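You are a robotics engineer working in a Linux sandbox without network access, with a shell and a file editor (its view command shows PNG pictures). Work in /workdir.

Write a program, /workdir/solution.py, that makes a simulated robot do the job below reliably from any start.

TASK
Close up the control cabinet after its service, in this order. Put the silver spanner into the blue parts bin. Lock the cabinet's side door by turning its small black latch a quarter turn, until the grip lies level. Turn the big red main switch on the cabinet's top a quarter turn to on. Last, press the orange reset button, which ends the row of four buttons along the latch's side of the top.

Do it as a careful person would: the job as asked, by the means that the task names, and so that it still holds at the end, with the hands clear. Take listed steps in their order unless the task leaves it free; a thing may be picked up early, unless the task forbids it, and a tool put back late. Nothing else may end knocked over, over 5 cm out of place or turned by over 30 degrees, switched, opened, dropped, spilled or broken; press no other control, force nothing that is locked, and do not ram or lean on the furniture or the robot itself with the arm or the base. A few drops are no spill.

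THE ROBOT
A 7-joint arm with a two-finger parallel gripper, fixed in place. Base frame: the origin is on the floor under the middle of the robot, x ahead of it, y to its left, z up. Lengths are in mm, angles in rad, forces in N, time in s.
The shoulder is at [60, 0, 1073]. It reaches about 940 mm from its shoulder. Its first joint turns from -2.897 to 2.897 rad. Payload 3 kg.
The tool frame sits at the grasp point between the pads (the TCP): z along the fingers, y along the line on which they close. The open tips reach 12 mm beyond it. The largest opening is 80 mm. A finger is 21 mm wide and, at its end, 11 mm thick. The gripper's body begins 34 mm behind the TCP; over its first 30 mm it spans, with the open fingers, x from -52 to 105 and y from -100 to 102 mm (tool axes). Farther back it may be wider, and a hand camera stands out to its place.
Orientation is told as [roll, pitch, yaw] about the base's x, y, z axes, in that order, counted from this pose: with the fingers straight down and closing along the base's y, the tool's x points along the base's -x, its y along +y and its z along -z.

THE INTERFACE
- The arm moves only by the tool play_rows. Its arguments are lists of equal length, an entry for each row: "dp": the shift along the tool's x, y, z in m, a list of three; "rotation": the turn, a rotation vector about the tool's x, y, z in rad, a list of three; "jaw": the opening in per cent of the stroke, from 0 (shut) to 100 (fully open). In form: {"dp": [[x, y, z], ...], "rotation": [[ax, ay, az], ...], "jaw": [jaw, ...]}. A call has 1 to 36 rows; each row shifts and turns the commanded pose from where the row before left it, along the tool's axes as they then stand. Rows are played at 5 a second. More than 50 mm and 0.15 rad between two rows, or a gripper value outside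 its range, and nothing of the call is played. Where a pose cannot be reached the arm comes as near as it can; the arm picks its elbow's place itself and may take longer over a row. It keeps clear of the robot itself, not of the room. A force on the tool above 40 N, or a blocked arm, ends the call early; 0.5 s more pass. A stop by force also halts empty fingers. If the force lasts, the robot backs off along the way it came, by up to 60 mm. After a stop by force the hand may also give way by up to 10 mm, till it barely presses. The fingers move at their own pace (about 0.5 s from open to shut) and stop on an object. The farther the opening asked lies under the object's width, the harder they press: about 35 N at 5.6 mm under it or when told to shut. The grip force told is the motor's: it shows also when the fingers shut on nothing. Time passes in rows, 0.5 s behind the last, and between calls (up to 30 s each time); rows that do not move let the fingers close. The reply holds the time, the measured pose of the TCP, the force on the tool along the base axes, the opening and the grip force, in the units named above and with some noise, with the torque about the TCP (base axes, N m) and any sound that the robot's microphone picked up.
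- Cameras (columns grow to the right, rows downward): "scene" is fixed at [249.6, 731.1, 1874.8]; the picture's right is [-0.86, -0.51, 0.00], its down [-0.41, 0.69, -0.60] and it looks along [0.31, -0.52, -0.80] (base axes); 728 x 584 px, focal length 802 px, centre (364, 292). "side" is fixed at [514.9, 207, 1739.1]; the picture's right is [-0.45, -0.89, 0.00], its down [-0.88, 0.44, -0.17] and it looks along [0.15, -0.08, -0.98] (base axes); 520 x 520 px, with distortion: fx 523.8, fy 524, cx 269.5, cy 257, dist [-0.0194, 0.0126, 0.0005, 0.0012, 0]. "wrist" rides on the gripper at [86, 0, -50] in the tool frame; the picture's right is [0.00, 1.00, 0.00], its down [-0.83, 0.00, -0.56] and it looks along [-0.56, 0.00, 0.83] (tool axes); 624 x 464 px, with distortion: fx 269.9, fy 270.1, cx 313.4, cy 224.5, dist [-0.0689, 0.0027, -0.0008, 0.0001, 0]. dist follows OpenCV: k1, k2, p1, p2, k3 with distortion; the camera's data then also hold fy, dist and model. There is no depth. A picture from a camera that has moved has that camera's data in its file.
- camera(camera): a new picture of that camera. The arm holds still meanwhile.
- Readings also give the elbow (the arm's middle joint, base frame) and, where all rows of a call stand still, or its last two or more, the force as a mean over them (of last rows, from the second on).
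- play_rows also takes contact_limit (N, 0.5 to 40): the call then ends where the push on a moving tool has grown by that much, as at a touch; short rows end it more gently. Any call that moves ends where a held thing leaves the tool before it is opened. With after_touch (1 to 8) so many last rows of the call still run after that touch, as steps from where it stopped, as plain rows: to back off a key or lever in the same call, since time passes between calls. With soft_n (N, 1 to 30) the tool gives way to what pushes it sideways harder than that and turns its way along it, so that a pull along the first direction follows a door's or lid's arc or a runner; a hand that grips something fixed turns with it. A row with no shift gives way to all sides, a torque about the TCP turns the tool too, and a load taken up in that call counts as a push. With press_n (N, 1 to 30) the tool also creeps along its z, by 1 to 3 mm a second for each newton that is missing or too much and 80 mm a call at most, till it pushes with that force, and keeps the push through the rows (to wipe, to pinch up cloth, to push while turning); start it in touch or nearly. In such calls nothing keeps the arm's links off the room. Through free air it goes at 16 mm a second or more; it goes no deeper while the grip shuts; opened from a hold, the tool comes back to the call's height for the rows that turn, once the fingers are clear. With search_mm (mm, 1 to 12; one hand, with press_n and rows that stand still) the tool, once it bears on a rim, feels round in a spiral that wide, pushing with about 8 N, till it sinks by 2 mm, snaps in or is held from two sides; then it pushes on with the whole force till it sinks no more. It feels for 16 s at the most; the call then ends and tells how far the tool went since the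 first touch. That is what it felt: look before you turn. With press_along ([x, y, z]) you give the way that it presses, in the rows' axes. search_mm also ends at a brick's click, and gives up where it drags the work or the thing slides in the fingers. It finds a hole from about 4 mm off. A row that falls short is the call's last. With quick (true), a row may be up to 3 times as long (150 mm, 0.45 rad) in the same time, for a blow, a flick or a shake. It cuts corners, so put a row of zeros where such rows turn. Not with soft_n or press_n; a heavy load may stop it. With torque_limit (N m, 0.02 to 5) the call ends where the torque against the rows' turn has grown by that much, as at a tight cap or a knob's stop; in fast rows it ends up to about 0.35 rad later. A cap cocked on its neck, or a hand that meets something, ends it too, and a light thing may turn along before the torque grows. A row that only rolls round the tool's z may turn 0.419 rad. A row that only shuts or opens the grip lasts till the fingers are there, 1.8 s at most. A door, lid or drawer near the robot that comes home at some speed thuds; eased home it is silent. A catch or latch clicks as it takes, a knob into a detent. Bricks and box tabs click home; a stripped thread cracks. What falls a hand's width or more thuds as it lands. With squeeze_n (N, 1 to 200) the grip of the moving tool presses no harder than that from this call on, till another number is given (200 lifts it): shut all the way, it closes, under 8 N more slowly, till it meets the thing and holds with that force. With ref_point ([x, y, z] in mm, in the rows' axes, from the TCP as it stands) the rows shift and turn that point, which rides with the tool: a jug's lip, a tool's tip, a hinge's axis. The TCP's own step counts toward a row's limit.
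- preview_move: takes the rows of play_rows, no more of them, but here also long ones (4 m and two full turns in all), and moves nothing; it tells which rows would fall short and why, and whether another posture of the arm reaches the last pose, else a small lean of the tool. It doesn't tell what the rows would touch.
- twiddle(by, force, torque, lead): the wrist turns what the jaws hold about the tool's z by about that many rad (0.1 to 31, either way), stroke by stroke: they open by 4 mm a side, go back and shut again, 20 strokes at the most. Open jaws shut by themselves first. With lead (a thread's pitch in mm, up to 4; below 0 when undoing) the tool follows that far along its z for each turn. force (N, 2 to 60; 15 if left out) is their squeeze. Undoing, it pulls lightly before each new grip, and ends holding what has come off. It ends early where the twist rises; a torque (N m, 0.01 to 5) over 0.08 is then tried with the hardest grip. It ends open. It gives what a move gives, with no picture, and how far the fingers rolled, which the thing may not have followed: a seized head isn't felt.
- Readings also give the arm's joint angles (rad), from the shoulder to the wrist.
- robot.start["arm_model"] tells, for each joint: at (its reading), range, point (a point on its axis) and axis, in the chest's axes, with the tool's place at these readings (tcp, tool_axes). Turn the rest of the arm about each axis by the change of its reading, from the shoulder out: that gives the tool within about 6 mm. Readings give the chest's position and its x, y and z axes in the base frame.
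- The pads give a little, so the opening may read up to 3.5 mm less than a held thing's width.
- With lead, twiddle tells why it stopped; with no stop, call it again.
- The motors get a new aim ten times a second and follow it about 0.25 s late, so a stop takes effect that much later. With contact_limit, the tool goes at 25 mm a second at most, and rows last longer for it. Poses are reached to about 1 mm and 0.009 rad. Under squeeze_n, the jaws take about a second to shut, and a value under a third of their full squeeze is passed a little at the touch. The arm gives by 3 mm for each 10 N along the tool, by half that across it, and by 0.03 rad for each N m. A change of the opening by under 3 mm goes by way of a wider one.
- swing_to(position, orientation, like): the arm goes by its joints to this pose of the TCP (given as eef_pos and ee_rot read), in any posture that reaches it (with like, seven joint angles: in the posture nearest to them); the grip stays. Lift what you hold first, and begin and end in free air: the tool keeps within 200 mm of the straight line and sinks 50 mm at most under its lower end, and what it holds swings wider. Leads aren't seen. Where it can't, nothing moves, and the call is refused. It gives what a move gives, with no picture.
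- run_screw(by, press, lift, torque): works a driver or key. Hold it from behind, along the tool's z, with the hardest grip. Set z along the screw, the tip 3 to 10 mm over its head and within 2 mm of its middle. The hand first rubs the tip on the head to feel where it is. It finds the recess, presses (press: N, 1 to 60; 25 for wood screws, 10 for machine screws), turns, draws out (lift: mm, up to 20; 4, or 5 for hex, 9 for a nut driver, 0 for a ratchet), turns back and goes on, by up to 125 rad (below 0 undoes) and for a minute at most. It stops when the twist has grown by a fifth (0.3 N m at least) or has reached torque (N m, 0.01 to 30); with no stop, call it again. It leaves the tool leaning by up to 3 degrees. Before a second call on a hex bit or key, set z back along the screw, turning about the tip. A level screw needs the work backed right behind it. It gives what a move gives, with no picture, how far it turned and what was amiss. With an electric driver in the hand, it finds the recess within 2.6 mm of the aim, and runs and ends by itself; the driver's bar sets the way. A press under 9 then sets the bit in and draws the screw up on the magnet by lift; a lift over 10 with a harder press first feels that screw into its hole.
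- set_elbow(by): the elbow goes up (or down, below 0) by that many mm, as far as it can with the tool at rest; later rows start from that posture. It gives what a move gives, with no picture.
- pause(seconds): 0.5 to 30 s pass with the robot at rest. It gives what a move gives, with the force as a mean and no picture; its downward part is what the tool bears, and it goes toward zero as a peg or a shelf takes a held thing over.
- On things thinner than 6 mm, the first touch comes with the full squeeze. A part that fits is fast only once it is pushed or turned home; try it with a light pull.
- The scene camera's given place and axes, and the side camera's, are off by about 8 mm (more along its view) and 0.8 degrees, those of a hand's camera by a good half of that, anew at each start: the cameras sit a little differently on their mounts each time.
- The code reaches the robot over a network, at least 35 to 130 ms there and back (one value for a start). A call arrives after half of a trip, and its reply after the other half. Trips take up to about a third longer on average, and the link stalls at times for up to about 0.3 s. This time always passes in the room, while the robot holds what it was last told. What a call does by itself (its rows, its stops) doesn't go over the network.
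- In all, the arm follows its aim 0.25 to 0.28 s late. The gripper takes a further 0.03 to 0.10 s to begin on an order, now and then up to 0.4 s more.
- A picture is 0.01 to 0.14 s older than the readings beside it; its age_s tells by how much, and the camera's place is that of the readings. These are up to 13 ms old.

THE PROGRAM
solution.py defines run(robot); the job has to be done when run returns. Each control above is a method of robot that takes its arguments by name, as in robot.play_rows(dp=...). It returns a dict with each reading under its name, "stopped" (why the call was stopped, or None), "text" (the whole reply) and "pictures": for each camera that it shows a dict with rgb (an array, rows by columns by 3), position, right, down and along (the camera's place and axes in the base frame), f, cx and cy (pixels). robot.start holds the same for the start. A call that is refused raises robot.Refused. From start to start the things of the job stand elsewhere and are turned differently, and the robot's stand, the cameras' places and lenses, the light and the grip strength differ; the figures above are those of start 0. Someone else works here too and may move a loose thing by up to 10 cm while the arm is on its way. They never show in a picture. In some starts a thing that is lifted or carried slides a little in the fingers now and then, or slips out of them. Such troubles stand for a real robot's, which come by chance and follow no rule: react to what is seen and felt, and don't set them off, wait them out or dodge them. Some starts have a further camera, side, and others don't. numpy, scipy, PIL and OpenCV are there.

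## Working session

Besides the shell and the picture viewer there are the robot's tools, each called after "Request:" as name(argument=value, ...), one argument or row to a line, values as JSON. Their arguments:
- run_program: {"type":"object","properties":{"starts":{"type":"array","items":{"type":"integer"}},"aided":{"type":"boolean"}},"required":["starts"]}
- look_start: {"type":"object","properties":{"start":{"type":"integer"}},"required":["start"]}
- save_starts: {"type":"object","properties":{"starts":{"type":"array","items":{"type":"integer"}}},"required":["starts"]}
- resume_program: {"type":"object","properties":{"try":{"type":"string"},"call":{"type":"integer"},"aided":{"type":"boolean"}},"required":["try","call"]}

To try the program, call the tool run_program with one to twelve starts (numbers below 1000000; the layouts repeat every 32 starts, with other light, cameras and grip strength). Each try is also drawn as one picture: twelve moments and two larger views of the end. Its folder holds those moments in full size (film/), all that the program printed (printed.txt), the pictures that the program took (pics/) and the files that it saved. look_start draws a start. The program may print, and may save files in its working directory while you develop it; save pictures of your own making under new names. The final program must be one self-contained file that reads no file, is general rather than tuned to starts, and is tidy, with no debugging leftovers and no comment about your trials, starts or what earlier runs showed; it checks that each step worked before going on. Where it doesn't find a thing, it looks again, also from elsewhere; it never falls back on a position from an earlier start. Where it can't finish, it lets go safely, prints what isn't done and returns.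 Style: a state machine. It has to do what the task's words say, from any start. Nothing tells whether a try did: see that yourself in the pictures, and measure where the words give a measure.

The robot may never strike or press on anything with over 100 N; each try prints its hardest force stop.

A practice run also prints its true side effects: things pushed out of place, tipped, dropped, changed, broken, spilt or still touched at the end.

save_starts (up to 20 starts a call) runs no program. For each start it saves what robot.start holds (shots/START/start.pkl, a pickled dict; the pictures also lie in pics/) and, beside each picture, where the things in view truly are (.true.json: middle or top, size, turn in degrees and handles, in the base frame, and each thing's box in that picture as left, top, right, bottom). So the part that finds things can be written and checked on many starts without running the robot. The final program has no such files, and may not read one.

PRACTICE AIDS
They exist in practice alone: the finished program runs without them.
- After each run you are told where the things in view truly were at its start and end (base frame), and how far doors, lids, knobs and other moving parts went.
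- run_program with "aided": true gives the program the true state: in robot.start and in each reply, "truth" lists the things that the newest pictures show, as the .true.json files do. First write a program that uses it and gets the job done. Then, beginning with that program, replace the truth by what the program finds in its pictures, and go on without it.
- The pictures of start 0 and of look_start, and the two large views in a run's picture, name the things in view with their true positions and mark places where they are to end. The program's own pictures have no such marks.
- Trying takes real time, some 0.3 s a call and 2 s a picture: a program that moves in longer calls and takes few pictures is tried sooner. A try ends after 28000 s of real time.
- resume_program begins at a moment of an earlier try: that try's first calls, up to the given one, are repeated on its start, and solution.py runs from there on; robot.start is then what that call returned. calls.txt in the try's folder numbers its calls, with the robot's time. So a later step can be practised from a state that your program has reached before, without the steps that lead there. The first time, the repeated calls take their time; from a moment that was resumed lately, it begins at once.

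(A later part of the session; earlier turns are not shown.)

```bash
cd /workdir; cat src/d_things.py src/e_plan.py
```

```text
# ---------------------------------------------------------------- finding the bin

@functools.cache
def bin_edges():
    """Points on the bin's upper and upright edges, their directions, and the normals of the two faces there.

    In the bin's frame, the end with the low lip lies toward -y."""
    rim, foot = corners(BIN_RIM[0] - 0.7, BIN_RIM[1] - 0.7, BIN_HEIGHT), corners(*BIN_FOOT)
    lip = foot + (rim - foot) * BIN_LIP / BIN_HEIGHT
    walls = np.array([(0, 1, -0.04), (-1, 0, -0.04), (0, -1, -0.04), (1, 0, -0.04)])
    edges = []
    for i, top in enumerate((rim, rim, lip, rim)):
        for a, b, other in ((top[i], top[(i + 1) % 4], (0, 0, 1)), (rim[i], foot[i], walls[i - 1])):
            length = np.linalg.norm(b - a)
            along = (b - a) / length
            edges += [(a + along * s, along, walls[i], other) for s in np.arange(10, length - 12, 10)]
    return tuple(map(np.array, zip(*edges)))


def bin_outline(view, pose):
    """Which of the bin's edge points are on its outline in that view, and in the picture."""
    points, _, face_a, face_b = bin_edges()
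    sight = apply(np.linalg.inv(pose), view.pose[:3, 3]) - points
    return ((sight * face_a).sum(1) * (sight * face_b).sum(1) < 0) & view.shows(view.project(apply(pose, points)))


def bin_votes(view, place):
    """For each point of the outline in view, 1 if it has blue inside and none outside, else -1."""
    pose, (points, _, face_a, face_b) = flat(*place), bin_edges()
    pixels = view.project(apply(pose, points + np.multiply.outer([-6, 6], face_a + face_b)))
    inner, outer = sample(view.blue, pixels)
    return np.where(inner - np.maximum(outer, 0) > 0.15, 1, -1)[bin_outline(view, pose) & view.shows(pixels).all(0)]


def bin_moved(view, place):
    """Whether the view shows no bin at that place, or a part of it missing there and all the clearer beside it."""
    votes = bin_votes(view, place)
    beside = (bin_votes(view, place + way).sum() for way in offsets(8, 80) if np.linalg.norm(way) > 15)
    return (len(votes) >= 12 and votes.mean() < -0.1) or ((votes < 0).sum() >= 4 and max(beside) > max(votes.sum(), 0) + 9)


def fit_bin(views, place):
    """Pulls the bin's outline onto the blue edges.

    Returns its place (x, y, yaw), the share of the outline's points in view that fit, and their number."""
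    points, tangents, face_a, face_b = bin_edges()

    def misfit(place):
        outline = apply(flat(*place), points)
        return np.concatenate([((view.project(outline) - at) * normals).sum(1)[found] for view, found, at, normals in edges])

    for reach in (12, 6, 3):
        pose, edges, expected = flat(*place), [], 0
        for view in views:
            outline = bin_outline(view, pose)
            found, at, normals = find_edges(view, -np.maximum(view.blue, 0), apply(pose, points), tangents @ pose[:3, :3].T,
                                            (face_a + face_b) @ pose[:3, :3].T, reach, 0.04)
            edges.append((view, found & outline, at, normals))
            expected += outline.sum()
        before = np.array(place, float)
        place = least_squares(lambda x: np.concatenate([misfit(x), (x - before) * 0.1]), before,
                              loss="cauchy", f_scale=reach / 3).x
    return place, (abs(misfit(place)) < 2).sum() / max(expected, 12), expected


def find_bin(views):
    """The bin's place (x, y, yaw), or None: tries its outline all over the top, for blue inside and none outside."""
    cell, corner = 5, np.array([-300, -50, 0])
    space = corner + cell * grid(range(125), range(155), range(28))
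    blue = []
    for view in views:
        pixels = view.project(space)
        blue.append(np.where(view.shows(pixels), np.clip(sample(view.blue, pixels), 0.1, 0.5), np.nan).ravel())
    points, _, face_a, face_b = bin_edges()
    centres = grid(np.arange(*TOP_X, 10), np.arange(130, TOP_Y[1] - 20, 10), [0]).reshape(-1, 3)
    guesses = []
    for yaw in range(0, 360, 6):
        sides = [apply(turn("z", yaw), points + depth * (face_a + face_b)) + centres[:, None] for depth in (-7, 7)]
        inner, outer = (np.ravel_multi_index(np.round((side - corner) / cell).astype(int).T, space.shape[:3]) for side in sides)
        match = sum(np.nansum(part[inner] - part[outer], 0) for part in blue)
        guesses.append((match.max(), (*centres[match.argmax(), :2], yaw)))
    fits = [fit_bin(views, guess) for _, guess in sorted(guesses, reverse=True)[:8]]
    place, support, _ = max(fits, key=lambda fit: fit[1] * np.sqrt(fit[2]))
    return place if support > 0.55 else None


# ---------------------------------------------------------------- finding the spanner

# Points about 2 mm apart on an outline and its normals there, as complex numbers, and its height over the top.
Outline = namedtuple("Outline", "points normals height")


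def flat_outline():
    along = np.arange(SPANNER_SHANK[0][0] + 2, SPANNER_SHANK[-1][0], 2)
    half = np.interp(along, *zip(*SPANNER_SHANK))
    points, normals = [along + 1j * half, along - 1j * half], [np.full(2 * len(along), 1j)]
    for centre, radius, first, last in ((*SPANNER_RING, 40, 320), (SPANNER_RING[0], 7, 0, 360),
                                        (*SPANNER_HEAD, 50, 135), (*SPANNER_HEAD, 225, 310)):
        arc = np.exp(1j * np.arange(np.radians(first), np.radians(last), 2 / radius))
        points.append(centre + radius * arc)
        normals.append(arc)
    return Outline(np.concatenate(points), np.concatenate(normals), 4.0)


def bar_outline(ends, half_width, height):
    along, across = np.arange(ends[0] + 3, ends[1] - 2, 1.5), np.arange(-3, 3.1, 1.5) * 1j
    points = [along + 1j * half_width, along - 1j * half_width, across + ends[0], across + ends[1]]
    return Outline(np.concatenate(points), np.repeat([1j, 1], [2 * len(along), 2 * len(across)]), height)


def edge_on_outline():
    """A thin bar. Lines that run on beyond its ends count against it, as their normals lie across those wanted."""
    bar = bar_outline((-87, 87), SPANNER_THICKNESS / 2, 16.0)
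    beyond = (np.outer([-1, 1], np.arange(94, 124, 3)) + 1j * SPANNER_THICKNESS * np.array([[[-0.5]], [[0.5]]])).ravel()
    return Outline(np.append(bar.points, beyond), np.append(bar.normals, np.full(len(beyond), 1.8)), bar.height)


LYING_FLAT, ON_EDGE = flat_outline(), edge_on_outline()
Sighting = namedtuple("Sighting", "place outline fit share")


def plain_ground(points):
    """Which points lie off the top's borders, its labels and its controls."""
    x, y = points[..., 0], points[..., 1]
    plain = (abs(x - TOP_X[0] + 13) > 16) & (abs(x - TOP_X[1]) > 4) & (abs(y - TOP_Y[1]) > 7)
    plain &= (y > TOP_Y[0] + 4) & (np.maximum(abs(x), abs(y)) > 38)
    for centre_x, centre_y, half_x, half_y in LABELS:
        plain &= (abs(x - centre_x) > half_x + 3) | (abs(y - centre_y) > half_y + 3)
        plain &= np.hypot(abs(x) - 95, y - centre_y) > LAMP_RADIUS + 4
    return plain


def edge_field(views, plane, visible):
    """How clearly the views show an edge at each point of a 1 mm grid, with twice its normal's angle as phase.

    Also returns which points were seen at all."""
    field, seen = np.zeros(plane.shape[:2], complex), np.zeros(plane.shape[:2])
    for view in views:
        pixels = view.project(plane)
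        image = np.log(cv2.GaussianBlur(sample(view.grey, pixels), (0, 0), 0.8) + 20)
        slope_x, slope_y = np.gradient(image)
        slope = slope_x + 1j * slope_y
        weight = visible(view, pixels) / np.linalg.norm(plane - view.pose[:3, 3], axis=-1) ** 2
        field += weight * slope ** 2 / (abs(slope) ** 2 + 0.03 ** 2)
        seen += weight
    return field / (seen + 1e-12), seen > 0


def best_fit(field, seen, outline, places):
    """Of the places (row, column, degrees), the one where the outline fits the edge field best.

    Returns it with the mean fit of the part that was seen, and that part's share of the outline."""
    phase = np.exp(1j * np.radians(places[:, 2:]))
    at, wanted = places[:, :1] + 1j * places[:, 1:2] + outline.points * phase, (outline.normals * phase) ** 2
    real, imag, share = (sample(part.astype(np.float32), np.stack([at.imag, at.real], -1))
                         for part in (field.real, field.imag, seen))
    fit, share = (real * wanted.real + imag * wanted.imag).mean(1), share.mean(1)
    best = fit.argmax()
    return places[best], fit[best] / max(share[best], 0.1), share[best]


def rough_places(field, outline, allowed):
    """Places (row, column, degrees) in the allowed cells where the edge field looks most like the outline."""
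    coarse = [cv2.GaussianBlur(part.astype(np.float32), (0, 0), 1.3)[::2, ::2] for part in (field.real, field.imag)]
    guesses, half = [], int(abs(outline.points).max() / 2) + 1
    for yaw in range(0, 360, 3):
        phase = np.exp(1j * np.radians(yaw))
        kernel = np.zeros((2 * half + 1, 2 * half + 1), complex)
        cells = np.round(outline.points * phase / 2) + half * (1 + 1j)
        np.add.at(kernel, (cells.real.astype(int), cells.imag.astype(int)), (outline.normals * phase) ** 2)
        match = sum(cv2.filter2D(image, -1, part.astype(np.float32), borderType=cv2.BORDER_CONSTANT)
                    for image, part in zip(coarse, (kernel.real, kernel.imag))) * allowed[::2, ::2]
        i, j = np.unravel_index(match.argmax(), match.shape)
        guesses.append((match[i, j], (2 * i, 2 * j, yaw)))
    return [guess for _, guess in sorted(guesses, reverse=True)[:6]]


def find_spanner(views, bin_place, outline=LYING_FLAT, near=None):
    """The spanner's best place (x, y, yaw) on the top, how well it fits, and how much of it is in view."""
    plane = grid(np.arange(TOP_X[0] - 80, TOP_X[1] + 70), np.arange(TOP_Y[0], TOP_Y[1] + 40), [outline.height])[:, :, 0]
    origin = plane[0, 0] * [1, 1, 0]
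    rim, foot = corners(BIN_RIM[0] + 4, BIN_RIM[1] + 4, BIN_HEIGHT + 2), corners(BIN_FOOT[0] + 4, BIN_FOOT[1] + 4)
    ends = apply(flat(*bin_place), np.concatenate([rim, foot]))
    body = np.linspace(ends[:, None], ends[None], 12).reshape(-1, 3)

    def visible(view, pixels):
        ahead = body[(body - view.pose[:3, 3]) @ view.pose[:3, 2] > 15]
        shadow = np.zeros(view.grey.shape, np.float32)
        if len(ahead):
            cv2.fillConvexPoly(shadow, cv2.convexHull(view.project(ahead).astype(np.int32)), 1)
        behind = plane + (plane - view.pose[:3, 3]) * outline.height / (view.pose[2, 3] - outline.height)
        return plain_ground(behind) & view.shows(pixels) & (sample(shadow, pixels) == 0)

    field, seen = edge_field(views, plane, visible)
    guesses = rough_places(field, outline, on_top(plane, -5)) if near is None else [near - origin]
    around = grid(np.arange(-4, 4.1), np.arange(-4, 4.1), np.arange(-3, 3.1, 0.5)).reshape(-1, 3)
    place, fit, share = best_fit(field, seen, outline, np.concatenate([around + guess for guess in guesses]))
    return Sighting(place + origin, outline, fit, share)


def spanner_in_bin(view, bin_place):
    """Whether something long, slim and not blue shows inside the bin."""
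    pose = flat(*bin_place)
    floor = grid(np.arange(-BIN_FOOT[0], BIN_FOOT[0]), np.arange(-BIN_FOOT[1], BIN_FOOT[1]), [8.0])[:, :, 0]
    eye = apply(np.linalg.inv(pose), view.pose[:3, 3])
    at_rim = floor + (eye - floor) * (BIN_HEIGHT - 8) / (eye[2] - 8)
    pixels = view.project(apply(pose, floor))
    inside = view.shows(pixels) & (abs(at_rim[..., :2]) < np.subtract(BIN_RIM, 4)).all(-1)
    if not inside.any():
        return False
    blue = sample(view.blue, pixels)
    pale = (inside & (blue < 0.55 * np.median(blue[inside]))).astype(np.uint8)
    contours, _ = cv2.findContours(cv2.morphologyEx(pale, cv2.MORPH_CLOSE, np.ones((7, 7))),
                                   cv2.RETR_EXTERNAL, cv2.CHAIN_APPROX_SIMPLE)
    sizes = [sorted(cv2.minAreaRect(contour)[1]) for contour in contours]
    return any(6 < width < 60 < length for width, length in sizes)


# ---------------------------------------------------------------- reading the latch and the switch

# A grip's face: origin on the pivot, z into the cabinet, x along the grip before it is turned.
Grip = namedtuple("Grip", "face outline")
LATCH_HALF_WIDTH = 5
LATCH = Grip(shift(-178, -26, -130) @ turn("y", 90) @ turn("z", 180), bar_outline((-23, 22), LATCH_HALF_WIDTH, 0))
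SWITCH = Grip(hand_pose(0, 0, 48, 135), bar_outline((-18, 26), 6, 0))


def read_grip(view, grip):
    """How far the grip stands turned (degrees), or None if it is not to be made out."""
    steps = np.arange(-45.0, 46)
    plane = apply(grip.face, grid(steps, steps, [0])[:, :, 0])
    field, seen = edge_field([view], plane, lambda view, pixels: sample(np.ones_like(view.grey), pixels) > 0.99)
    places = grid(np.arange(41, 49.1), np.arange(41, 49.1), np.arange(-20, 110.1)).reshape(-1, 3)
    place, fit, _ = best_fit(field, seen, grip.outline, places)
    return place[2] if fit > 0.35 else None


# ---------------------------------------------------------------- planning the moves on the top

SAFE_HEIGHT = 215
GRASP_OPENING, RELEASE_OPENING = 30, 40


def box_points(xs, ys, zs, spacing=11):
    """Points on the surface of a box, given its range along each axis."""
    axes = [np.linspace(a, b, int(np.ceil(abs(b - a) / spacing)) + 1) for a, b in (xs, ys, zs)]
    points = grid(*axes).reshape(-1, 3)
    return points[((points == points.min(0)) | (points == points.max(0))).any(1)]


def finger_points(opening):
    inner = opening / 2
    finger = np.concatenate([box_points((-10.5, 10.5), (inner, inner + 11), (-8, 12), 7),
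                             box_points((-10.5, 10.5), (inner + 8, inner + 26), (-34, -20))])
    return np.concatenate([finger, finger * [1, -1, 1]])


HAND_POINTS = np.concatenate([
    box_points((-22, 22), (-102, 102), (-70, -34)), box_points((-32, 32), (-102, 102), (-105, -70), 14),
    box_points((-52, -30), (-18, 18), (-80, -42)), box_points((70, 112), (-17, 17), (-80, -42)),
    box_points((30, 70), (-10, 10), (-100, -62)), box_points((-45, 45), (-45, 45), (-160, -100), 15),
    box_points((-32, 32), (-90, 90), (-150, -105), 16)])
SPANNER_POINTS = np.concatenate([box_points((-87, 60), (-10, 10), (0, 7)), box_points((60, 87), (-15, 15), (0, 7))])
FIXTURES = [  # centre x, y, half sizes and height
    (0, 0, 33, 33, 12), (0, 0, 25, 25, 52), (-95, 36, 15, 87, 13), (95, 36, 15, 87, 13),
    (-95, -36, 16, 16, 18), (95, -36, 16, 16, 18), (118, 514, 48, 51, 95), (0, 680, 200, 100, 900)]


class Relief:
    """Heights of everything on the top, grown by a margin. Straight above it the way is free."""

    CELL, ORIGIN, SHAPE = 2, np.array([-500, -350]), (500, 600)

    def __init__(self, bin_place, margin):
        self.heights = np.zeros(self.SHAPE, np.float32)
        blocks = [(shift(x, y), *sizes) for x, y, *sizes in FIXTURES]
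        for side in (-1, 1) if bin_place is not None else ():
            blocks += [(flat(*bin_place) @ shift(x=side * (BIN_RIM[0] - 4)), 4, BIN_RIM[1], BIN_HEIGHT),
                       (flat(*bin_place) @ shift(y=side * (BIN_RIM[1] - 5)), BIN_RIM[0], 5, BIN_HEIGHT)]
        for pose, half_x, half_y, height in sorted(blocks, key=lambda block: block[3]):
            cells = (apply(pose, corners(half_x + margin, half_y + margin))[:, :2] - self.ORIGIN) / self.CELL
            cv2.fillConvexPoly(self.heights, np.round(cells[:, ::-1] * 16).astype(np.int32), height + margin, shift=4)

    def under(self, points):
        cells = np.clip(np.round((points[..., :2] - self.ORIGIN) / self.CELL).astype(int), 0, np.array(self.SHAPE) - 1)
        return self.heights[cells[..., 0], cells[..., 1]]

    def room(self, poses, points):
        """For each pose, how far the points could sink before they meet something."""
        poses, result = np.reshape(poses, (-1, 4, 4)), []
        for i in range(0, len(poses), 500):
            placed = points @ poses[i:i + 500, :3, :3].transpose(0, 2, 1) + poses[i:i + 500, None, :3, 3]
            result.append((placed[..., 2] - self.under(placed)).min(1))
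        return np.concatenate(result or [[]])


def tip_height(lean):
    """The TCP's height over a surface that the leaning finger tips just touch."""
    return 12 * np.cos(np.radians(lean)) + 10.5 * abs(np.sin(np.radians(lean)))


def raised(poses, height=SAFE_HEIGHT):
    poses = np.array(poses)
    poses[..., 2, 3] = height
    return poses


def grasp_table(places, most_lean):
    """Grasps across the shank in the spanner's frame, those nearest to upright at its balance point first."""
    choices = itertools.product(places, (0, 180), range(-most_lean, most_lean + 1, 10))
    return np.array([hand_pose(along, 0, tip_height(lean), yaw, lean) for along, yaw, lean
                     in sorted(choices, key=lambda choice: abs(choice[0] - SPANNER_BALANCE) + abs(choice[2]))])


# Which grasps will do, and how far inside the top's borders the spanner has to lie for them.
Standard = namedtuple("Standard", "grasps inset")
STEADY = Standard(grasp_table((-3, 3, 9), 20), 70)
MAKESHIFT = Standard(grasp_table(range(-45, 28, 12), 40), -20)

PRESSES = np.array([
    shift(along, 0, SPANNER_THICKNESS) @ hand_pose(0, 0, 0, yaw, lean) @ shift(-10.5 * np.sign(lean), 0, -12)
    for along, yaw, lean in sorted(itertools.product(range(-70, 57, 14), range(0, 360, 15), range(-60, 41, 10)),
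                                   key=lambda choice: abs(choice[0]) + 2 * abs(choice[2]))])
RIM_GRIPS = np.array([hand_pose(side * (BIN_RIM[0] - 3), along, BIN_HEIGHT - depth, yaw, lean)
                      for lean in sorted(range(-50, 51, 10), key=abs) for depth in (12, 4)
                      for along in (0, 30, -30, 60, -60, 85, -85) for side in (-1, 1) for yaw in (90, 270)])



def mouth_table():
    """Poses in the bin's frame with the hand across its mouth, those nearest to upright first."""
    angles = sorted(itertools.product(range(-54, 55, 18), (-14, 0, 14), range(-60, 61, 10), (90, 270)),
                    key=lambda choice: np.hypot(choice[0], choice[2]))
    turns = [turn("y", roll) @ hand_pose(0, 0, 0, yaw + skew, lean) for roll, skew, lean, yaw in angles]
    places = [shift(x, y, BIN_HEIGHT) for x in (-40, -30, -16, 0, 16, 30, 40) for y in range(-80, 81, 20)]
    return (np.array(places) @ np.array(turns)[:, None]).reshape(-1, 4, 4)


BIN_MOUTH = mouth_table()
BALL_UNDERSIDE = np.array([(r * np.cos(a), r * np.sin(a), -np.sqrt(1 - r * r))
                           for r in (0.3, 0.7, 1) for a in np.radians(range(0, 360, 24))])

Plan = namedtuple("Plan", "action pose shift", defaults=[None])


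class Planner:
    """Chooses how to get the spanner into the bin. The hand comes and goes straight from above."""

    def __init__(self, arm, bin_place, margin, failed=()):
        self.arm, self.bin_place, self.margin, self.failed = arm, bin_place, margin, failed
        self.relief = Relief(bin_place, margin)
        self.spare_grasps = 4 if margin > 5 else 1

    def reachable(self, poses):
        """Which poses the arm can take, and come down to, with its wrist clear of the things."""
        model, frame = self.arm.model, self.arm.frame
        good = model.within_reach(frame @ poses)
        for pose in self.failed:
            good &= (distance(poses, pose) > 20) | (abs(poses - pose)[:, :3, :3].max((1, 2)) > 0.3)
        if good.any():
            joints, reached = model.overhand(frame @ poses[good])
            reached &= model.inverse(frame @ raised(poses[good]), joints, 12)[1]
            reached &= (joints[:, 6] > model.limits[6, 0] + 0.45) & (joints[:, 6] < model.limits[6, 1] - 0.45)
            centres, radii = model.balls(joints)
            points = apply(np.linalg.inv(frame), centres)[:, :, None] + radii[:, None, None] * BALL_UNDERSIDE
            good[good] = reached & (points[..., 2] > self.relief.under(points)).all((1, 2))
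        return good

    def free(self, poses, opening):
        """Which poses keep the hand off everything but the top under the finger tips."""
        free = self.relief.room(poses, finger_points(opening)) > -1
        free[free] = self.relief.room(poses[free], HAND_POINTS) > 5
        return free

    def over_bin(self):
        """Poses within reach with the fingers in the bin's mouth, each as low as the hand allows."""
        poses = flat(*self.bin_place) @ BIN_MOUTH
        poses = poses[self.arm.model.within_reach(self.arm.frame @ poses)][:8000]
        poses[:, 2, 3] -= self.relief.room(poses, np.concatenate([HAND_POINTS, finger_points(RELEASE_OPENING)]))
        return poses[poses[:, 2, 3] < SAFE_HEIGHT]

    def bin_in_reach(self):
        return self.reachable(self.over_bin[::5]).any()

    def release(self, held, start):
        """The pose that brings the spanner, held so in the tool's frame, gently into the bin, and its cost."""
        poses = self.over_bin.copy()
        local = np.linalg.inv(flat(*self.bin_place)) @ poses @ held
        body = corners(87, 15, 3) @ local[:, :3, :3].transpose(0, 2, 1) + local[:, None, :3, 3]
        lift = np.maximum(18 - body[..., 2].min(1), 0)
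        poses[:, 2, 3] += lift
        slack = (BIN_FOOT - abs(body[..., :2])).min((1, 2))
        twist = abs(self.arm.model.roll(self.arm.frame @ poses) - self.arm.model.roll(self.arm.frame @ start[None]))
        cost = (local[:, 2, 3] + 0.5 * body[..., 2].min(1) + 1.5 * lift + 2 * np.maximum(30 - slack, 0)
                + 8 * twist + 110 * (1 + poses[:, 2, 2]) ** 2)
        order = [i for i in cost.argsort() if slack[i] > 12]
        for i in range(0, len(order), 60):
            reached = self.reachable(poses[order[i:i + 60]])
            if reached.any():
                best = order[i + reached.argmax()]
                return poses[best], cost[best]
        return None, np.inf

    def suits(self, spanner, standard):
        """Whether the spanner would lie well there, with room for several grasps."""
        return (on_top(spanner, max(standard.inset + 20, 40))
                and self.free(flat(*spanner) @ standard.grasps, GRASP_OPENING).sum() >= self.spare_grasps)

    def grasp(self, spanner, standard, choice=1):
        """The best grasp from which the spanner can be put into the bin, if there are that many to choose from."""
        poses = flat(*spanner) @ standard.grasps
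        poses = poses[self.free(poses, GRASP_OPENING)]
        poses = poses[self.reachable(poses)][:16]
        if len(poses) < choice or not on_top(spanner, standard.inset) or not self.bin_in_reach:
            return None
        balance = apply(flat(*spanner), (SPANNER_BALANCE, 0, 0))
        costs = [self.release(np.linalg.inv(pose) @ flat(*spanner), pose)[1]
                 + 2 * np.hypot(*(pose[:3, 3] - balance)[:2]) + 100 * np.hypot(*pose[:2, 2]) for pose in poses]
        return Plan(State.GRASP, poses[np.argmin(costs)]) if min(costs) < np.inf else None

    def drag(self, spanner, standard):
        """The shortest slide of the spanner, under the shut finger tips, to where it can be grasped."""
        if not self.bin_in_reach:
            return None
        presses = flat(*spanner) @ PRESSES
        presses = presses[self.free(presses, 0)]
        presses = presses[self.reachable(presses)][:80]
        tight, body = Relief(self.bin_place, 3), apply(flat(*spanner), SPANNER_POINTS)
        touching, roomy = tight.under(body) > 0, Planner(self.arm, self.bin_place, 2 * self.margin - 5)
        for way in offsets(10, 150)[1:] if len(presses) else []:
            path, goal = np.linspace(way / 8, way, 8), spanner + way
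            if tight.under(body[~touching] + path[:, None]).any() or not roomy.suits(goal, standard):
                continue
            poses = presses[on_top(presses[:, :3, 3] + way, 10)]
            for part in path:
                poses = poses[self.free(shift(*part) @ poses, 0)]
            poses = poses[self.reachable(shift(*way) @ poses)]
            if len(poses) and roomy.grasp(goal, standard, roomy.spare_grasps):
                return Plan(State.DRAG, poses[0], way)
        return None

    def rim_grips(self):
        poses = flat(*self.bin_place) @ RIM_GRIPS
        poses = poses[self.relief.room(poses, HAND_POINTS) > 0]
        return poses[self.reachable(poses)]

    def rim_grip(self, way):
        """A grip on a long wall of the bin by which it can be slid that way."""
        after = Planner(self.arm, self.bin_place + way, self.margin)
        poses = self.rim_grips[after.reachable(shift(*way) @ self.rim_grips)]
        return Plan(State.SLIDE_BIN, poses[0], way) if len(poses) else None

    def bin_slides(self, spanner, step):
        """Shifts of the bin that run it into nothing, the shortest first, each with a planner for what follows."""
        fixed = Relief(None, 3)
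        foot = apply(flat(*self.bin_place), box_points(*[(-half, half) for half in BIN_RIM], (0, 0)))
        body = apply(np.linalg.inv(flat(*self.bin_place)) @ flat(*spanner), SPANNER_POINTS)
        for way in offsets(step, 165)[1:] if len(self.rim_grips) else []:
            path = np.linspace(way / 8, way, 8)[:, None]
            inside = (abs(body - apply(turn("z", -self.bin_place[2]), path))[..., :2] < BIN_FOOT).all(-1)
            if on_top(self.bin_place + way, 55) and not inside.any() and not fixed.under(foot + path).any():
                yield way, Planner(self.arm, self.bin_place + way, 2 * self.margin - 5)

    def make_room(self, spanner, standard):
        """The shortest slide of the bin that lets the spanner be stowed, from the nearest good place for it."""
        alone = Planner(self.arm, None, 2 * self.margin - 5)
        goal = next((spanner + way for way in offsets(10, 150) if alone.suits(spanner + way, standard)), None)
        for way, after in self.bin_slides(spanner, 15) if goal is not None else []:
            if after.grasp(goal, standard, after.spare_grasps) and (plan := self.rim_grip(way)):
                return plan
        return None

    def make_room_to_drag(self, spanner, standard):
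        """The shortest slide of the bin after which the spanner can be dragged out."""
        for way, after in self.bin_slides(spanner, 20):
            if after.drag(spanner, standard) and (plan := self.rim_grip(way)):
                return plan
        return None

    def unprop(self):
        """The shortest slide of the bin that pulls its lip from under a spanner which leans on it from outside."""
        away = apply(turn("z", self.bin_place[2]), (0, 1, 0))
        spanner = self.bin_place - 210 * away + [0, 0, 90]
        plans = (self.rim_grip(way) for way, _ in self.bin_slides(spanner, 15) if way @ away > 35)
        return next(filter(None, plans), None)


def planners(arm, bin_place, failed):
    """Planners in order of preference: away from poses that have failed, and with a wide margin."""
    return (Planner(arm, bin_place, margin, avoid) for avoid in ([failed, []] if failed else [[]]) for margin in (10, 5))


def plan_for(arm, bin_place, spanner, failed, standards):
    """The least intrusive next step toward grasping the spanner, by the first standard that can be met."""
    for planner in planners(arm, bin_place, failed):
        steps = itertools.product(standards, (planner.grasp, planner.drag, planner.make_room))
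        for standard, step in (*steps, (MAKESHIFT, planner.make_room_to_drag)):
            if plan := step(spanner, standard):
                return plan
    return None
```

```bash
cd /workdir; cat src/f_job.py; cat dev/harness.py; cat dev/g.sh dev/h.sh
```

```text
# ---------------------------------------------------------------- the job

class State(Enum):
    FIND_CABINET = auto()
    CALIBRATE = auto()
    SURVEY = auto()
    INSPECT = auto()
    CHOOSE = auto()
    DRAG = auto()
    SLIDE_BIN = auto()
    GRASP = auto()
    STOW = auto()
    CHECK_BIN = auto()
    RETURN_BIN = auto()
    REACH_LATCH = auto()
    TURN_LATCH = auto()
    REACH_SWITCH = auto()
    TURN_SWITCH = auto()
    PRESS_RESET = auto()
    DONE = auto()


MOST_TRIES = {State.SURVEY: 24, State.INSPECT: 16, State.CHOOSE: 20, State.DRAG: 8, State.GRASP: 10, State.STOW: 12,
              State.SLIDE_BIN: 6, State.CHECK_BIN: 16, State.RETURN_BIN: 5}
STEPS = ["put the spanner into the bin", "lock the door", "turn the main switch on", "press the reset button"]

# Hand poses (x, y, z, yaw, lean) from which the camera sees the panel, and the free end of the top.
PANEL_VIEWS = [(0, 20, 250, 100, 0), (-30, 40, 215, 45, -20), (-70, 100, 230, -10, 5)]
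SURVEY_VIEWS = [(-10, 110, 220, 60, 20), (-110, 290, 310, 25, 15), (-10, 230, 350, 85, 10)]


LATCH_OPENING, DOOR_GAP = 48, shift(x=-28)
OVER_SWITCH, SWITCH_OPENING = SWITCH.face @ shift(z=-50), 48


class LatchPoses:
    """Poses at the latch, with the fingers one over the other and the wrist leaning away from the robot's body."""

    def __init__(self, lean):
        self.orientation = turn("z", -lean) @ LATCH.face @ turn("z", 90)
        self.orientation[:3, 3] = 0
        self.pinching = shift(*apply(LATCH.face, (0, 0, 15 - tip_height(lean)))) @ self.orientation
        self.before = shift(y=10) @ DOOR_GAP @ self.on_wing(-25)
        self.above = raised(self.before, 240)

    def on_wing(self, angle):
        """The corner of the upper pad on the latch's upper wing, when that stands at this angle."""
        point = apply(LATCH.face @ turn("z", angle), (16, -LATCH_HALF_WIDTH, 7))
        return shift(*point) @ self.orientation @ shift(-10.5, LATCH_OPENING / 2, -12)


class Job:
    def __init__(self, robot):
        self.robot, self.arm = robot, Arm(robot)
        self.tries, self.steps_done = Counter(), 0
        self.mount = np.zeros(6)
        self.views = []
        self.bin = self.spanner = self.plan = self.held = self.latch = None
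        self.leads = []
        self.bin_slid = np.zeros(3)
        self.failed_looks, self.failed_poses = 0, []

    def run(self):
        state = State.FIND_CABINET
        try:
            while state is not State.DONE:
                self.tries[state] += 1
                if self.tries[state] > MOST_TRIES.get(state, 4):
                    raise Unfinished(f"{state.name} keeps failing")
                print(state.name)
                state = getattr(self, state.name.lower())()
            print("The cabinet is closed up.")
        except (Unfinished, self.robot.Refused) as reason:
            print(f"Stopped: {reason}. Not done: {'; '.join(STEPS[self.steps_done:])}.")
            self.let_go()

    def let_go(self):
        """Lays a held spanner back where it was picked up, and lifts the hand clear."""
        with contextlib.suppress(self.robot.Refused):
            if self.holding():
                self.travel(self.plan.pose)
                self.arm.move(shift(z=2) @ self.plan.pose, contact_limit=4)
            self.arm.grip(GRASP_OPENING)
            if self.tries[State.CALIBRATE] and self.arm.pose[2, 3] > 0:
                self.rise()

    # ---- moving and looking

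    def holding(self):
        return self.held is not None and self.arm.opening > 3.5

    def rise(self, height=SAFE_HEIGHT):
        pose = self.arm.pose
        return pose[2, 3] > height - 5 or self.arm.move(raised(pose, height), step=25)

    def travel(self, goal):
        """Goes to a pose high over the top: by the joints when empty, along a straight way when holding."""
        if self.holding():
            way = self.carrying_way(goal)
            return self.arm.follow([pose for a, b in zip([self.arm.pose, *way], way) for pose in between(a, b, 25, 0.14)])
        joints = self.arm.posture(goal)
        return joints is not None and self.rise() and self.arm.swing(goal, joints)

    def carrying_way(self, goal):
        """Poses that keep the held spanner higher than the bin, and level for as long as the arm's reach allows."""
        points = np.concatenate([apply(self.held, SPANNER_POINTS), HAND_POINTS])
        for lateness in (6, 3, 2, 1, 0.7):
            way = self.arm.carry(goal, lateness)
            way[:, 2, 3] = np.maximum(way[:, 2, 3], BIN_HEIGHT + 30 - (way[:, 2, :3] @ points.T).min(1))
            if self.arm.model.overhand(self.arm.frame @ way)[1].all():
                break
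        return way

    def toward_robot(self, point):
        way = (apply(np.linalg.inv(self.arm.frame), self.arm.model.shoulder) - point) * [1, 1, 0]
        return way / np.linalg.norm(way)

    def look(self):
        view = View(self.robot.camera(camera="wrist")["pictures"]["wrist"])
        view.place(self.arm.frame, self.mount)
        return view

    def look_from(self, pose, attempt=0):
        """A picture from that pose, or from as near to it as the arm gets; on later attempts from beside it."""
        pose = shift(30 * np.sin(2 * attempt), 30 * np.sin(4 * attempt), 15 * min(attempt, 2)) @ pose @ turn(
            "z", 15 * np.sin(2 * attempt))
        inward = self.toward_robot(pose[:3, 3])
        for pull in range(0, 400, 20):
            if self.arm.posture(shift(*inward * pull) @ pose) is not None:
                self.travel(shift(*inward * pull) @ pose)
                break
        return self.look()

    def look_down_at(self, place, height):
        point = place * [1, 1, 0]
        inward = self.toward_robot(point)
        facing = np.degrees(np.arctan2(inward[1], inward[0]))
        return self.look_from(hand_pose(*(point + 70 * inward)[:2], height, facing - 25, -25), self.failed_looks)

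    def unmoved(self, spanner=True):
        """Whether a new picture agrees with where the things were last seen, as far as it shows them."""
        view = self.look()
        if bin_moved(view, self.bin):
            return False
        if spanner and self.spanner.outline is LYING_FLAT:
            sighting = find_spanner([view], self.bin, near=self.spanner.place)
            return sighting.share < 0.25 or sighting.fit > 0.4
        return True

    def come_down(self, pose, opening, spanner=True):
        """Brings the hand to just over the pose, and makes sure on the way that nothing has been moved."""
        self.arm.jaw = opening
        return (self.travel(raised(pose)) and self.unmoved(spanner)
                and self.arm.move(shift(z=60) @ pose, contact_limit=5) and self.unmoved(spanner)
                and self.arm.move(shift(z=7) @ pose, contact_limit=5))

    def touch(self, pose, higher):
        """Creeps down onto the surface that the pose lies on, which may be that much higher. False if not felt."""
        self.arm.move(shift(z=-4) @ pose, step=1.2, contact_limit=3)
        return bool(self.arm.reading["stopped"]) and -3.5 < self.arm.pose[2, 3] - pose[2, 3] < higher

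    # ---- states: finding things

    def find_cabinet(self):
        def pictures():
            if self.tries[State.FIND_CABINET] == 1:
                yield from (picture for _, picture in sorted(self.robot.start["pictures"].items(), reverse=True))
            x, y, z = self.robot.start["eef_pos"]
            for change in (0, 40, -40, -80, 80):
                bearing = np.degrees(np.arctan2(y, x)) + change
                self.arm.frame = np.eye(4)
                pose = turn("z", bearing) @ hand_pose(480, 0, z, 0, 10 * self.tries[State.FIND_CABINET] - 5)
                if (joints := self.arm.posture(pose)) is not None and self.arm.swing(pose, joints):
                    for name in ("wrist", "scene"):
                        yield self.robot.camera(camera=name)["pictures"][name]

        for picture in pictures():
            if found := spot_cabinet(View(picture)):
                self.arm.frame = found[0]
                return State.CALIBRATE
        return State.FIND_CABINET

    def calibrate(self):
        for pose in PANEL_VIEWS:
            self.views.append(self.look_from(hand_pose(*pose), self.tries[State.CALIBRATE] - 1))
            if len(self.views) == 1:
                found = spot_cabinet(self.views[0])
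                self.arm.frame = self.arm.frame @ found[0] if found else self.arm.frame
        result = calibrate(self.views, self.arm.frame)
        if result is None:
            return State.CALIBRATE if any(map(spot_cabinet, self.views)) else State.FIND_CABINET
        self.arm.frame, self.mount = result
        self.views = self.views[-3:]
        return State.SURVEY

    def survey(self):
        poses = SURVEY_VIEWS if len(self.views) >= len(PANEL_VIEWS) else PANEL_VIEWS[::2] + SURVEY_VIEWS
        attempt = self.failed_looks + len(self.failed_poses)
        views = self.views + [self.look_from(hand_pose(*pose), attempt) for pose in poses]
        self.views = []
        self.bin = find_bin(views)
        if self.bin is None:
            self.note_failed_look("the bin")
            return State.SURVEY
        sighting = find_spanner(views, self.bin)
        if sighting.fit > 0.55 and sighting.share > 0.45:
            return self.spanner_seen(sighting)
        singles = sorted((find_spanner([view], self.bin) for view in views), key=lambda s: -s.fit * s.share)
        self.leads = [lead.place for lead in (sighting, *singles)]
        return State.INSPECT

    def inspect(self):
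        """Looks straight down at the likeliest places. A fallen spanner may stand on its edge, or lean on the bin."""
        visited = []
        for lead in self.leads:
            if all(np.hypot(*(lead - place)[:2]) > 30 for place in visited):
                visited.append(lead)
                view = self.look_down_at(lead, SAFE_HEIGHT)
                for outline, inset in ((LYING_FLAT, -5), (ON_EDGE, 12)):
                    sighting = find_spanner([view], self.bin, outline)
                    if sighting.fit > 0.6 and sighting.share > 0.5 and on_top(sighting.place, inset):
                        return self.spanner_seen(sighting)
        self.note_failed_look("the spanner")
        if self.failed_looks == 2 and self.tries[State.STOW] and (plan := Planner(self.arm, self.bin, 8).unprop()):
            self.plan = plan
            return State.SLIDE_BIN
        return State.CHECK_BIN

    def note_failed_look(self, thing):
        self.failed_looks += 1
        if self.failed_looks > 4:
            raise Unfinished(f"{thing} is not to be seen")

    def spanner_seen(self, sighting):
        """If the spanner lies where it lay before, the last approach is not to be repeated."""
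        if self.spanner is not None and abs(sighting.place - self.spanner.place).max() < 8:
            self.failed_poses.append(self.plan.pose)
        else:
            self.failed_poses = []
        self.spanner, self.failed_looks = sighting, 0
        return State.CHOOSE

    # ---- states: the spanner

    def choose(self):
        standards = [STEADY, MAKESHIFT] if self.tries[State.DRAG] + self.tries[State.SLIDE_BIN] < 4 else [MAKESHIFT]
        self.plan = plan_for(self.arm, self.bin, self.spanner.place, self.failed_poses, standards)
        if self.plan is None:
            raise Unfinished("the hand cannot get at the spanner or the bin")
        return self.plan.action

    def drag(self):
        pose, way = self.plan.pose, self.plan.shift
        higher = 6 if self.spanner.outline is LYING_FLAT else 22
        if self.come_down(shift(z=higher) @ pose, 0) and self.touch(pose, higher):
            self.arm.move(shift(*way) @ self.arm.pose, step=5, press_n=6, press_along=(-pose[2, :3]).tolist())
        self.rise()
        return State.SURVEY

    def slide(self, plan):
        """Slides the bin by its rim, raised a little so that its foot does not dig in."""
        arm, pose = self.arm, plan.pose
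        if (self.come_down(shift(z=25) @ pose, RELEASE_OPENING, spanner=False) and arm.move(pose, contact_limit=4)
                and self.unmoved(spanner=False)):
            arm.grip(0, squeeze_n=15)
            if arm.opening > 1:
                before = arm.pose
                arm.move(shift(z=3) @ before)
                arm.move(shift(*plan.shift) @ arm.pose, step=8, contact_limit=10)
                slid = difference(before, arm.pose)[0] * [1, 1, 0]
                self.bin, self.bin_slid = self.bin + slid, self.bin_slid + slid
                arm.move(shift(*slid) @ before)
            arm.grip(RELEASE_OPENING)
        self.rise()

    def slide_bin(self):
        self.slide(self.plan)
        return State.SURVEY

    def grasp(self):
        pose = self.plan.pose
        if self.come_down(pose, GRASP_OPENING) and self.touch(pose, 3.5) and self.unmoved():
            self.arm.move(shift(z=-0.3) @ self.arm.pose)
            self.arm.grip(0, squeeze_n=20)
            if 3.5 < self.arm.opening < 20:
                self.held = np.linalg.inv(self.arm.pose) @ flat(*self.spanner.place)
                return State.STOW
            self.arm.grip(GRASP_OPENING)
        self.rise()
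        return State.SURVEY

    def stow(self):
        arm = self.arm
        releases = (planner.release(self.held, arm.pose)[0] for planner in planners(arm, self.bin, self.failed_poses))
        goal = next((pose for pose in releases if pose is not None), None)
        if goal is None:
            raise Unfinished("the bin is out of reach")
        if self.travel(shift(z=40) @ goal) and self.holding() and self.unmoved(spanner=False):
            arm.move(goal, contact_limit=4)
        if self.holding() and distance(arm.pose, goal) > 15:
            self.failed_poses.append(goal)
            place = find_bin([self.look_from(hand_pose(*pose), self.tries[State.STOW] - 1) for pose in SURVEY_VIEWS[1:]])
            self.bin = self.bin if place is None else place
            return State.STOW
        self.held = self.spanner = None
        arm.grip(RELEASE_OPENING)
        return State.CHECK_BIN

    def check_bin(self):
        view = self.look_down_at(self.bin, 270)
        place, fit, _ = fit_bin([view], self.bin)
        if fit > 0.5 and spanner_in_bin(view, place):
            self.bin, self.steps_done = place, 1
            return State.RETURN_BIN
        self.views = [view]
        return State.SURVEY

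    def return_bin(self):
        """Slides the bin back if it had to make room. The other steps do not depend on it."""
        tries = self.tries[State.RETURN_BIN]
        if np.linalg.norm(self.bin_slid) < (15 if tries == 1 else 30) or not on_top(self.bin - self.bin_slid, 40):
            return State.REACH_LATCH
        plans = (planner.rim_grip(-self.bin_slid) for planner in planners(self.arm, self.bin, self.failed_poses))
        plan = next(filter(None, plans), None)
        if plan is None or tries == MOST_TRIES[State.RETURN_BIN]:
            print("Not done: slide the bin back to its place.")
            return State.REACH_LATCH
        self.failed_poses.append(plan.pose)
        self.slide(plan)
        return State.CHECK_BIN

    # ---- states: the controls

    def reach_latch(self):
        arm = self.arm
        choices = [poses for poses in map(LatchPoses, (33, 25, 18, 10, 0))
                   if all(arm.model.beside(arm.frame @ pose) is not None for pose in (poses.before, poses.above))]
        self.latch = (choices + [LatchPoses(0)] * 4)[self.tries[State.REACH_LATCH] - 1]
        joints = arm.model.beside(arm.frame @ self.latch.above)
        if joints is None:
            raise Unfinished("the latch is out of reach")
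        arm.jaw = LATCH_OPENING
        if self.travel(hand_pose(-100, 0, 300, 20)) and arm.swing(self.latch.above, joints):
            if arm.move(self.latch.before):
                return State.TURN_LATCH
            arm.move(self.latch.above)
        return State.REACH_LATCH

    def turn_latch(self):
        """Unless the grip is seen to lie level, walks its upper wing round with one finger and pinches it level."""
        arm, poses = self.arm, self.latch
        angle = read_grip(self.look(), LATCH)
        if angle is not None and abs(angle - 90) < 5:
            self.steps_done = 2
            arm.move(poses.above)
            return State.REACH_SWITCH
        arc = [poses.on_wing(angle) for angle in range(-25, 71, 5)]
        if (arm.move(DOOR_GAP @ arc[0]) and arm.move(arc[0], contact_limit=6) and arm.follow(arc[1:], contact_limit=10)
                and arm.move(poses.pinching, contact_limit=6)):
            arm.grip(0, squeeze_n=15)
            arm.grip(LATCH_OPENING)
        arm.move(DOOR_GAP @ arm.pose)
        arm.move(poses.before)
        return State.TURN_LATCH

    def reach_switch(self):
        self.arm.jaw = SWITCH_OPENING
        arrived = self.travel(raised(OVER_SWITCH, 280)) and self.arm.move(OVER_SWITCH)
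        return State.TURN_SWITCH if arrived else State.REACH_SWITCH

    def turn_switch(self):
        """Unless the handle is seen to stand at on, grips it and turns it there."""
        arm = self.arm
        angle = read_grip(self.look(), SWITCH)
        if angle is not None and abs(angle - 90) < 8:
            self.steps_done = 3
            return State.PRESS_RESET
        start, holding = turn("z", 0 if angle is None or angle < 8 else angle), SWITCH.face @ shift(z=3)
        if arm.move(OVER_SWITCH @ start) and arm.move(holding @ start, contact_limit=6):
            arm.grip(0, squeeze_n=25)
            if 9 < arm.opening < 20:
                arm.move(holding @ turn("z", 91), angle=0.07, torque_limit=1.2)
            arm.grip(SWITCH_OPENING)
        arm.move(raised(arm.pose, OVER_SWITCH[2, 3]))
        return State.TURN_SWITCH

    def press_reset(self):
        arm, clicks = self.arm, self.arm.clicks
        touching = shift(z=tip_height(0)) @ hand_pose(*RESET_BUTTON, 20)
        arm.jaw = 0
        if (self.travel(raised(touching)) and arm.move(shift(z=35) @ touching)
                and arm.move(shift(z=5) @ touching, contact_limit=4)):
            arm.move(shift(z=-8) @ touching, step=0.8, contact_limit=8)
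        self.rise()
        if arm.clicks == clicks:
            return State.PRESS_RESET
        self.steps_done = 4
        return State.DONE


def run(robot):
    Job(robot).run()


# ======== development harness
import pickle as _pk, sys as _sys
_LOG=[]; _LAST={}; _OUT=open('trace.txt','w'); _print=print; _brief=[]
def print(*a): _print(*a,file=_OUT,flush=True); _brief.append(' '.join(map(str,a)))
def _t(*a): _print('     ',*a,file=_OUT,flush=True)
np.set_printoptions(suppress=True,linewidth=200,precision=2)
class _Robot:
    def __init__(s,r): s.r=r; s.start=r.start; s.Refused=r.Refused; s.job=None
    def __getattr__(s,name):
        def call(**kw):
            try: r=getattr(s.r,name)(**kw)
            except s.r.Refused as e: _t('REFUSED',name,e); _brief.append('REFUSED'); raise
            J=s.job
            if name=='camera':
                T={t['name']:t for t in r.get('truth',[])}; F=J.arm.frame; out=[]
                for n in('spanner','parts bin'):
                    if n in T: out.append((n,np.append(apply(np.linalg.inv(F),T[n]['centre']),[T[n]['yaw']-np.degrees(np.arctan2(F[1,0],F[0,0])),T[n]['tilt']]).round()))
                for n in('spanner','parts bin'):
                    if n in T:
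                        c=np.array(T[n]['centre']); k=_LAST.get(n,c); _LAST[n]=c
                        if np.linalg.norm(c-k)>6 and (n!='spanner' or J.held is None): out.append(f' MOVED {n} {(c-k).round()}'); _brief.append(f'[{n[-3:]}{np.linalg.norm(c-k):.0f}]')
                _LOG.append(dict(state=[b for b in _brief if b.isupper() and b not in('SHORT','THUD','REFUSED')][-1],caller=_sys._getframe(2).f_code.co_name,pic=r['pictures'][kw['camera']],truth=T,frame=F,mount=J.mount,bin=J.bin,spanner=J.spanner and J.spanner.place,pose=J.arm.pose,held=J.held))
                _t('pic',len(_LOG)-1,*out)
            elif name=='preview_move': _t('preview',r.get('would fall short'))
            else:
                p=np.linalg.inv(J.arm.frame)@measured_pose(r); T={t['name']:t for t in r.get('truth',[])}; ex=''
                if J.held is not None and 'spanner' in T:
                    c=apply(np.linalg.inv(measured_pose(r)),T['spanner']['centre']); ex=f"inhand {c.round()} vs {apply(J.held,[0,0,4]).round()} tilt {T['spanner']['tilt']} vs {np.degrees(np.arccos(np.clip((p@J.held)[2,2],-1,1))):.0f}"
                for n in('spanner','parts bin'):
                    if n in T:
                        c=np.array(T[n]['centre']); k=_LAST.get(n,c); _LAST[n]=c
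                        if np.linalg.norm(c-k)>6 and (n!='spanner' or J.held is None): ex+=f' MOVED {n} {(c-k).round()}'; _brief.append(f'[{n[-3:]}{np.linalg.norm(c-k):.0f}]')
                skip=('mean f','time_s','eef_pos','ee_rot','ft_','opening','grip_force','joint','elbow','chest')
                _t(name[:5],len(kw.get('dp',[])),{k:v for k,v in kw.items() if k in('contact_limit','press_n','torque_limit','squeeze_n')} or '',p[:3,3].round(1),'F',r['ft_force'],'T',round(float(np.linalg.norm(r['ft_torque'])),2),'open',r['opening'],*(['G',r['grip_force']] if r['grip_force']>3 else []),'q',np.round(r['joint angles'],1),'t',r['time_s'],[l[:130] for l in r['text'].split('\n') if not l.startswith(skip)] or '',ex)
                if 'thud' in r['text']: _brief.append('THUD')
                if 'out of reach' in r['text']: _brief.append('SHORT')
            return r
        return call
def _spy(name,fmt=lambda r:r):
    f=globals()[name]
    def g(*a,**k):
        r=f(*a,**k)
        if _sys._getframe(1).f_code.co_name!='<genexpr>': _t(name,fmt(r))
        return r
    globals()[name]=g
for _n in('find_bin','bin_moved','spanner_in_bin','read_grip'): _spy(_n)
_spy('find_spanner',lambda s:(s.place,s.outline.height,round(float(s.fit),2),round(float(s.share),2)))
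_spy('plan_for',lambda p:p and (p.action.name,p.pose[:3,3],p.pose[:3,2],p.shift))
def run(robot):
    if 'arm_model' not in robot.start: robot.start['arm_model']=_pk.load(open('/workdir/shots/0/start.pkl','rb'))['arm_model']; _print('no model')
    r=_Robot(robot); r.job=Job(r)
    try: r.job.run()
    finally:
        _pk.dump(_LOG,open('log.pkl','wb')); _print(' '.join(_brief).replace('FIND_CABINET CALIBRATE SURVEY CHOOSE','..').replace('RETURN_BIN REACH_LATCH TURN_LATCH TURN_LATCH REACH_SWITCH TURN_SWITCH TURN_SWITCH PRESS_RESET The cabinet is closed up.','..ok'))
# g.sh run pattern nth count [width]
grep -v "bin_moved False" /workdir/runs/$1/trace.txt | sed "s/'stops so far[^']*',\? \?//; s/\[\]//" | sed 's/ q \[[^]]*\]//; s/ T [0-9.]*//; s/ t [0-9.]*//; s/array//g; s/\[.stopped in row \([0-9]*\): the force on the tool changed[^]]*\]/TOUCH\1/; s/; the commanded pose[^]]*//; s/contact_limit/cl/; s/  */ /g' | grep -v "^ swing\|^ play_ 2 \[[^]]*\] F [^]]*\] open [0-9.]*\( G [0-9.]*\)\? *$" | awk "/$2/{c++} c>=$3" | awk '!(/^ pic/ && p==substr($0,index($0,"("))){print} /^ pic/{p=substr($0,index($0,"("))}' | head -$4 | cut -c1-${5:-170}
# grasp summary
for r in "$@"; do echo "== $r"; sh /workdir/dev/g.sh $r ^CHOOSE 1 900 260 | awk '/^GRASP/{g=1} /^CHECK_BIN|^SURVEY/{g=0} /plan_for \(.GRASP/{print} g&&(/cl.: 3/||/squeeze/||/inhand/)' | sed 's/.squeeze_n.: 14/sq/; s/ play_//; s/stopped in row/row/; s/the held thing left the tool/LOST/' | cut -c1-175; done
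```

```bash
cd /workdir; for p in "16 40" "17 127" "25 237"; do set -- $p; echo "== $1"; grep -n "" runs/029_start$1/calls.txt | sed -n "$(($2-1)),$(($2+3))p" | cut -c1-160; done; tail -8 solution.py
```

```text
== 16
39:39 66.3 s camera
40:40 66.4 s camera
== 17
126:126 241.7 s camera
127:127 241.8 s camera
== 25
236:236 458.1 s camera
237:237 458.2 s camera
    try: r.job.run()
    finally:
        _pk.dump(_LOG,open('log.pkl','wb')); _print(' '.join(_brief).replace('FIND_CABINET CALIBRATE SURVEY CHOOSE','..').replace('RETURN_BIN REACH_LATCH TURN_LATCH TURN_LATCH REACH_SWITCH TURN_SWITCH TURN_SWITCH PRESS_RESET The cabinet is closed up.','..ok'))

class Job(Job):
    def __init__(s,r):
        super().__init__(r); s.tries[State.STOW]=1
    def reach_latch(s): return State.DONE
```

Request:
resume_program(
  try="029_start16",
  call=40,
  aided=true,
)

```text
start 16: the program ran to its end; ended at 180 s after 43 calls; force stops 0; side effects: none; picture: runs/030_start16/film.png
truly, at the start (base frame, mm): spanner middle [622.0, 400.0, 734.0], turned 83.0 degrees; parts bin middle [660.0, 657.0, 792.0], turned 10.0 degrees; cabinet latch middle [516.0, 188.0, 602.0], turned to 0.0 degrees (shut 0.0, open 90.0); main switch middle [666.0, 215.0, 753.0], turned to 0.0 degrees (shut 0.0, open 90.0); reset button middle [572.0, 178.0, 743.0], slid to -0.0 (shut 0.0, open 4.0)
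truly, at the end (base frame, mm): spanner middle [658.0, 595.0, 776.0], turned -82.0 degrees; parts bin middle [660.0, 657.0, 792.0], turned 10.0 degrees; cabinet latch middle [516.0, 188.0, 602.0], turned to 0.0 degrees (shut 0.0, open 90.0); main switch middle [666.0, 215.0, 753.0], turned to 0.0 degrees (shut 0.0, open 90.0); reset button middle [572.0, 178.0, 743.0], slid to -0.0 (shut 0.0, open 4.0); top column stage middle [671.0, 874.0, 903.0], slid to -0.0 (shut -125.0, open 125.0); belt start button middle [572.0, 322.0, 738.0], slid to -0.0 (shut 0.0, open 4.0); lift up button middle [762.0, 322.0, 738.0], slid to -0.0 (shut 0.0, open 4.0); belt back button middle [572.0, 272.0, 738.0], slid to -0.0 (shut 0.0, open 4.0); middle column stage middle [670.0, 877.0, 672.0], slid to -0.0 (shut -125.0, open 125.0); lift down button middle [762.0, 272.0, 738.0], slid to -0.0 (shut 0.0, open 4.0)
truly, parts that move: cabinet latch turns from 0 (shut) to 90 (open) degrees: 0 at the start, 0 to 0 on the way, 0 at the end; main switch turns from 0 (shut) to 90 (open) degrees: 0 at the start, 0 to 0 on the way, 0 at the end; reset button slides from 0 (shut) to 4 (open) mm: -0 at the start, -0 to -0 on the way, -0 at the end; vacuum off button slides from 0 (shut) to 4 (open) mm: -0 at the start, -0 to -0 on the way, -0 at the end; vacuum on button slides from 0 (shut) to 4 (open) mm: -0 at the start, -0 to -0 on the way, -0 at the end; lift down button slides from 0 (shut) to 4 (open) mm: -0 at the start, -0 to -0 on the way, -0 at the end; belt stop button slides from 0 (shut) to 4 (open) mm: -0 at the start, -0 to -0 on the way, -0 at the end; belt back button slides from 0 (shut) to 4 (open) mm: -0 at the start, -0 to -0 on the way, -0 at the end
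FIND_CABINET CALIBRATE SURVEY INSPECT CHOOSE GRASP STOW [ner92] CHECK_BIN RETURN_BIN REACH_LATCH The cabinet is closed up.
```

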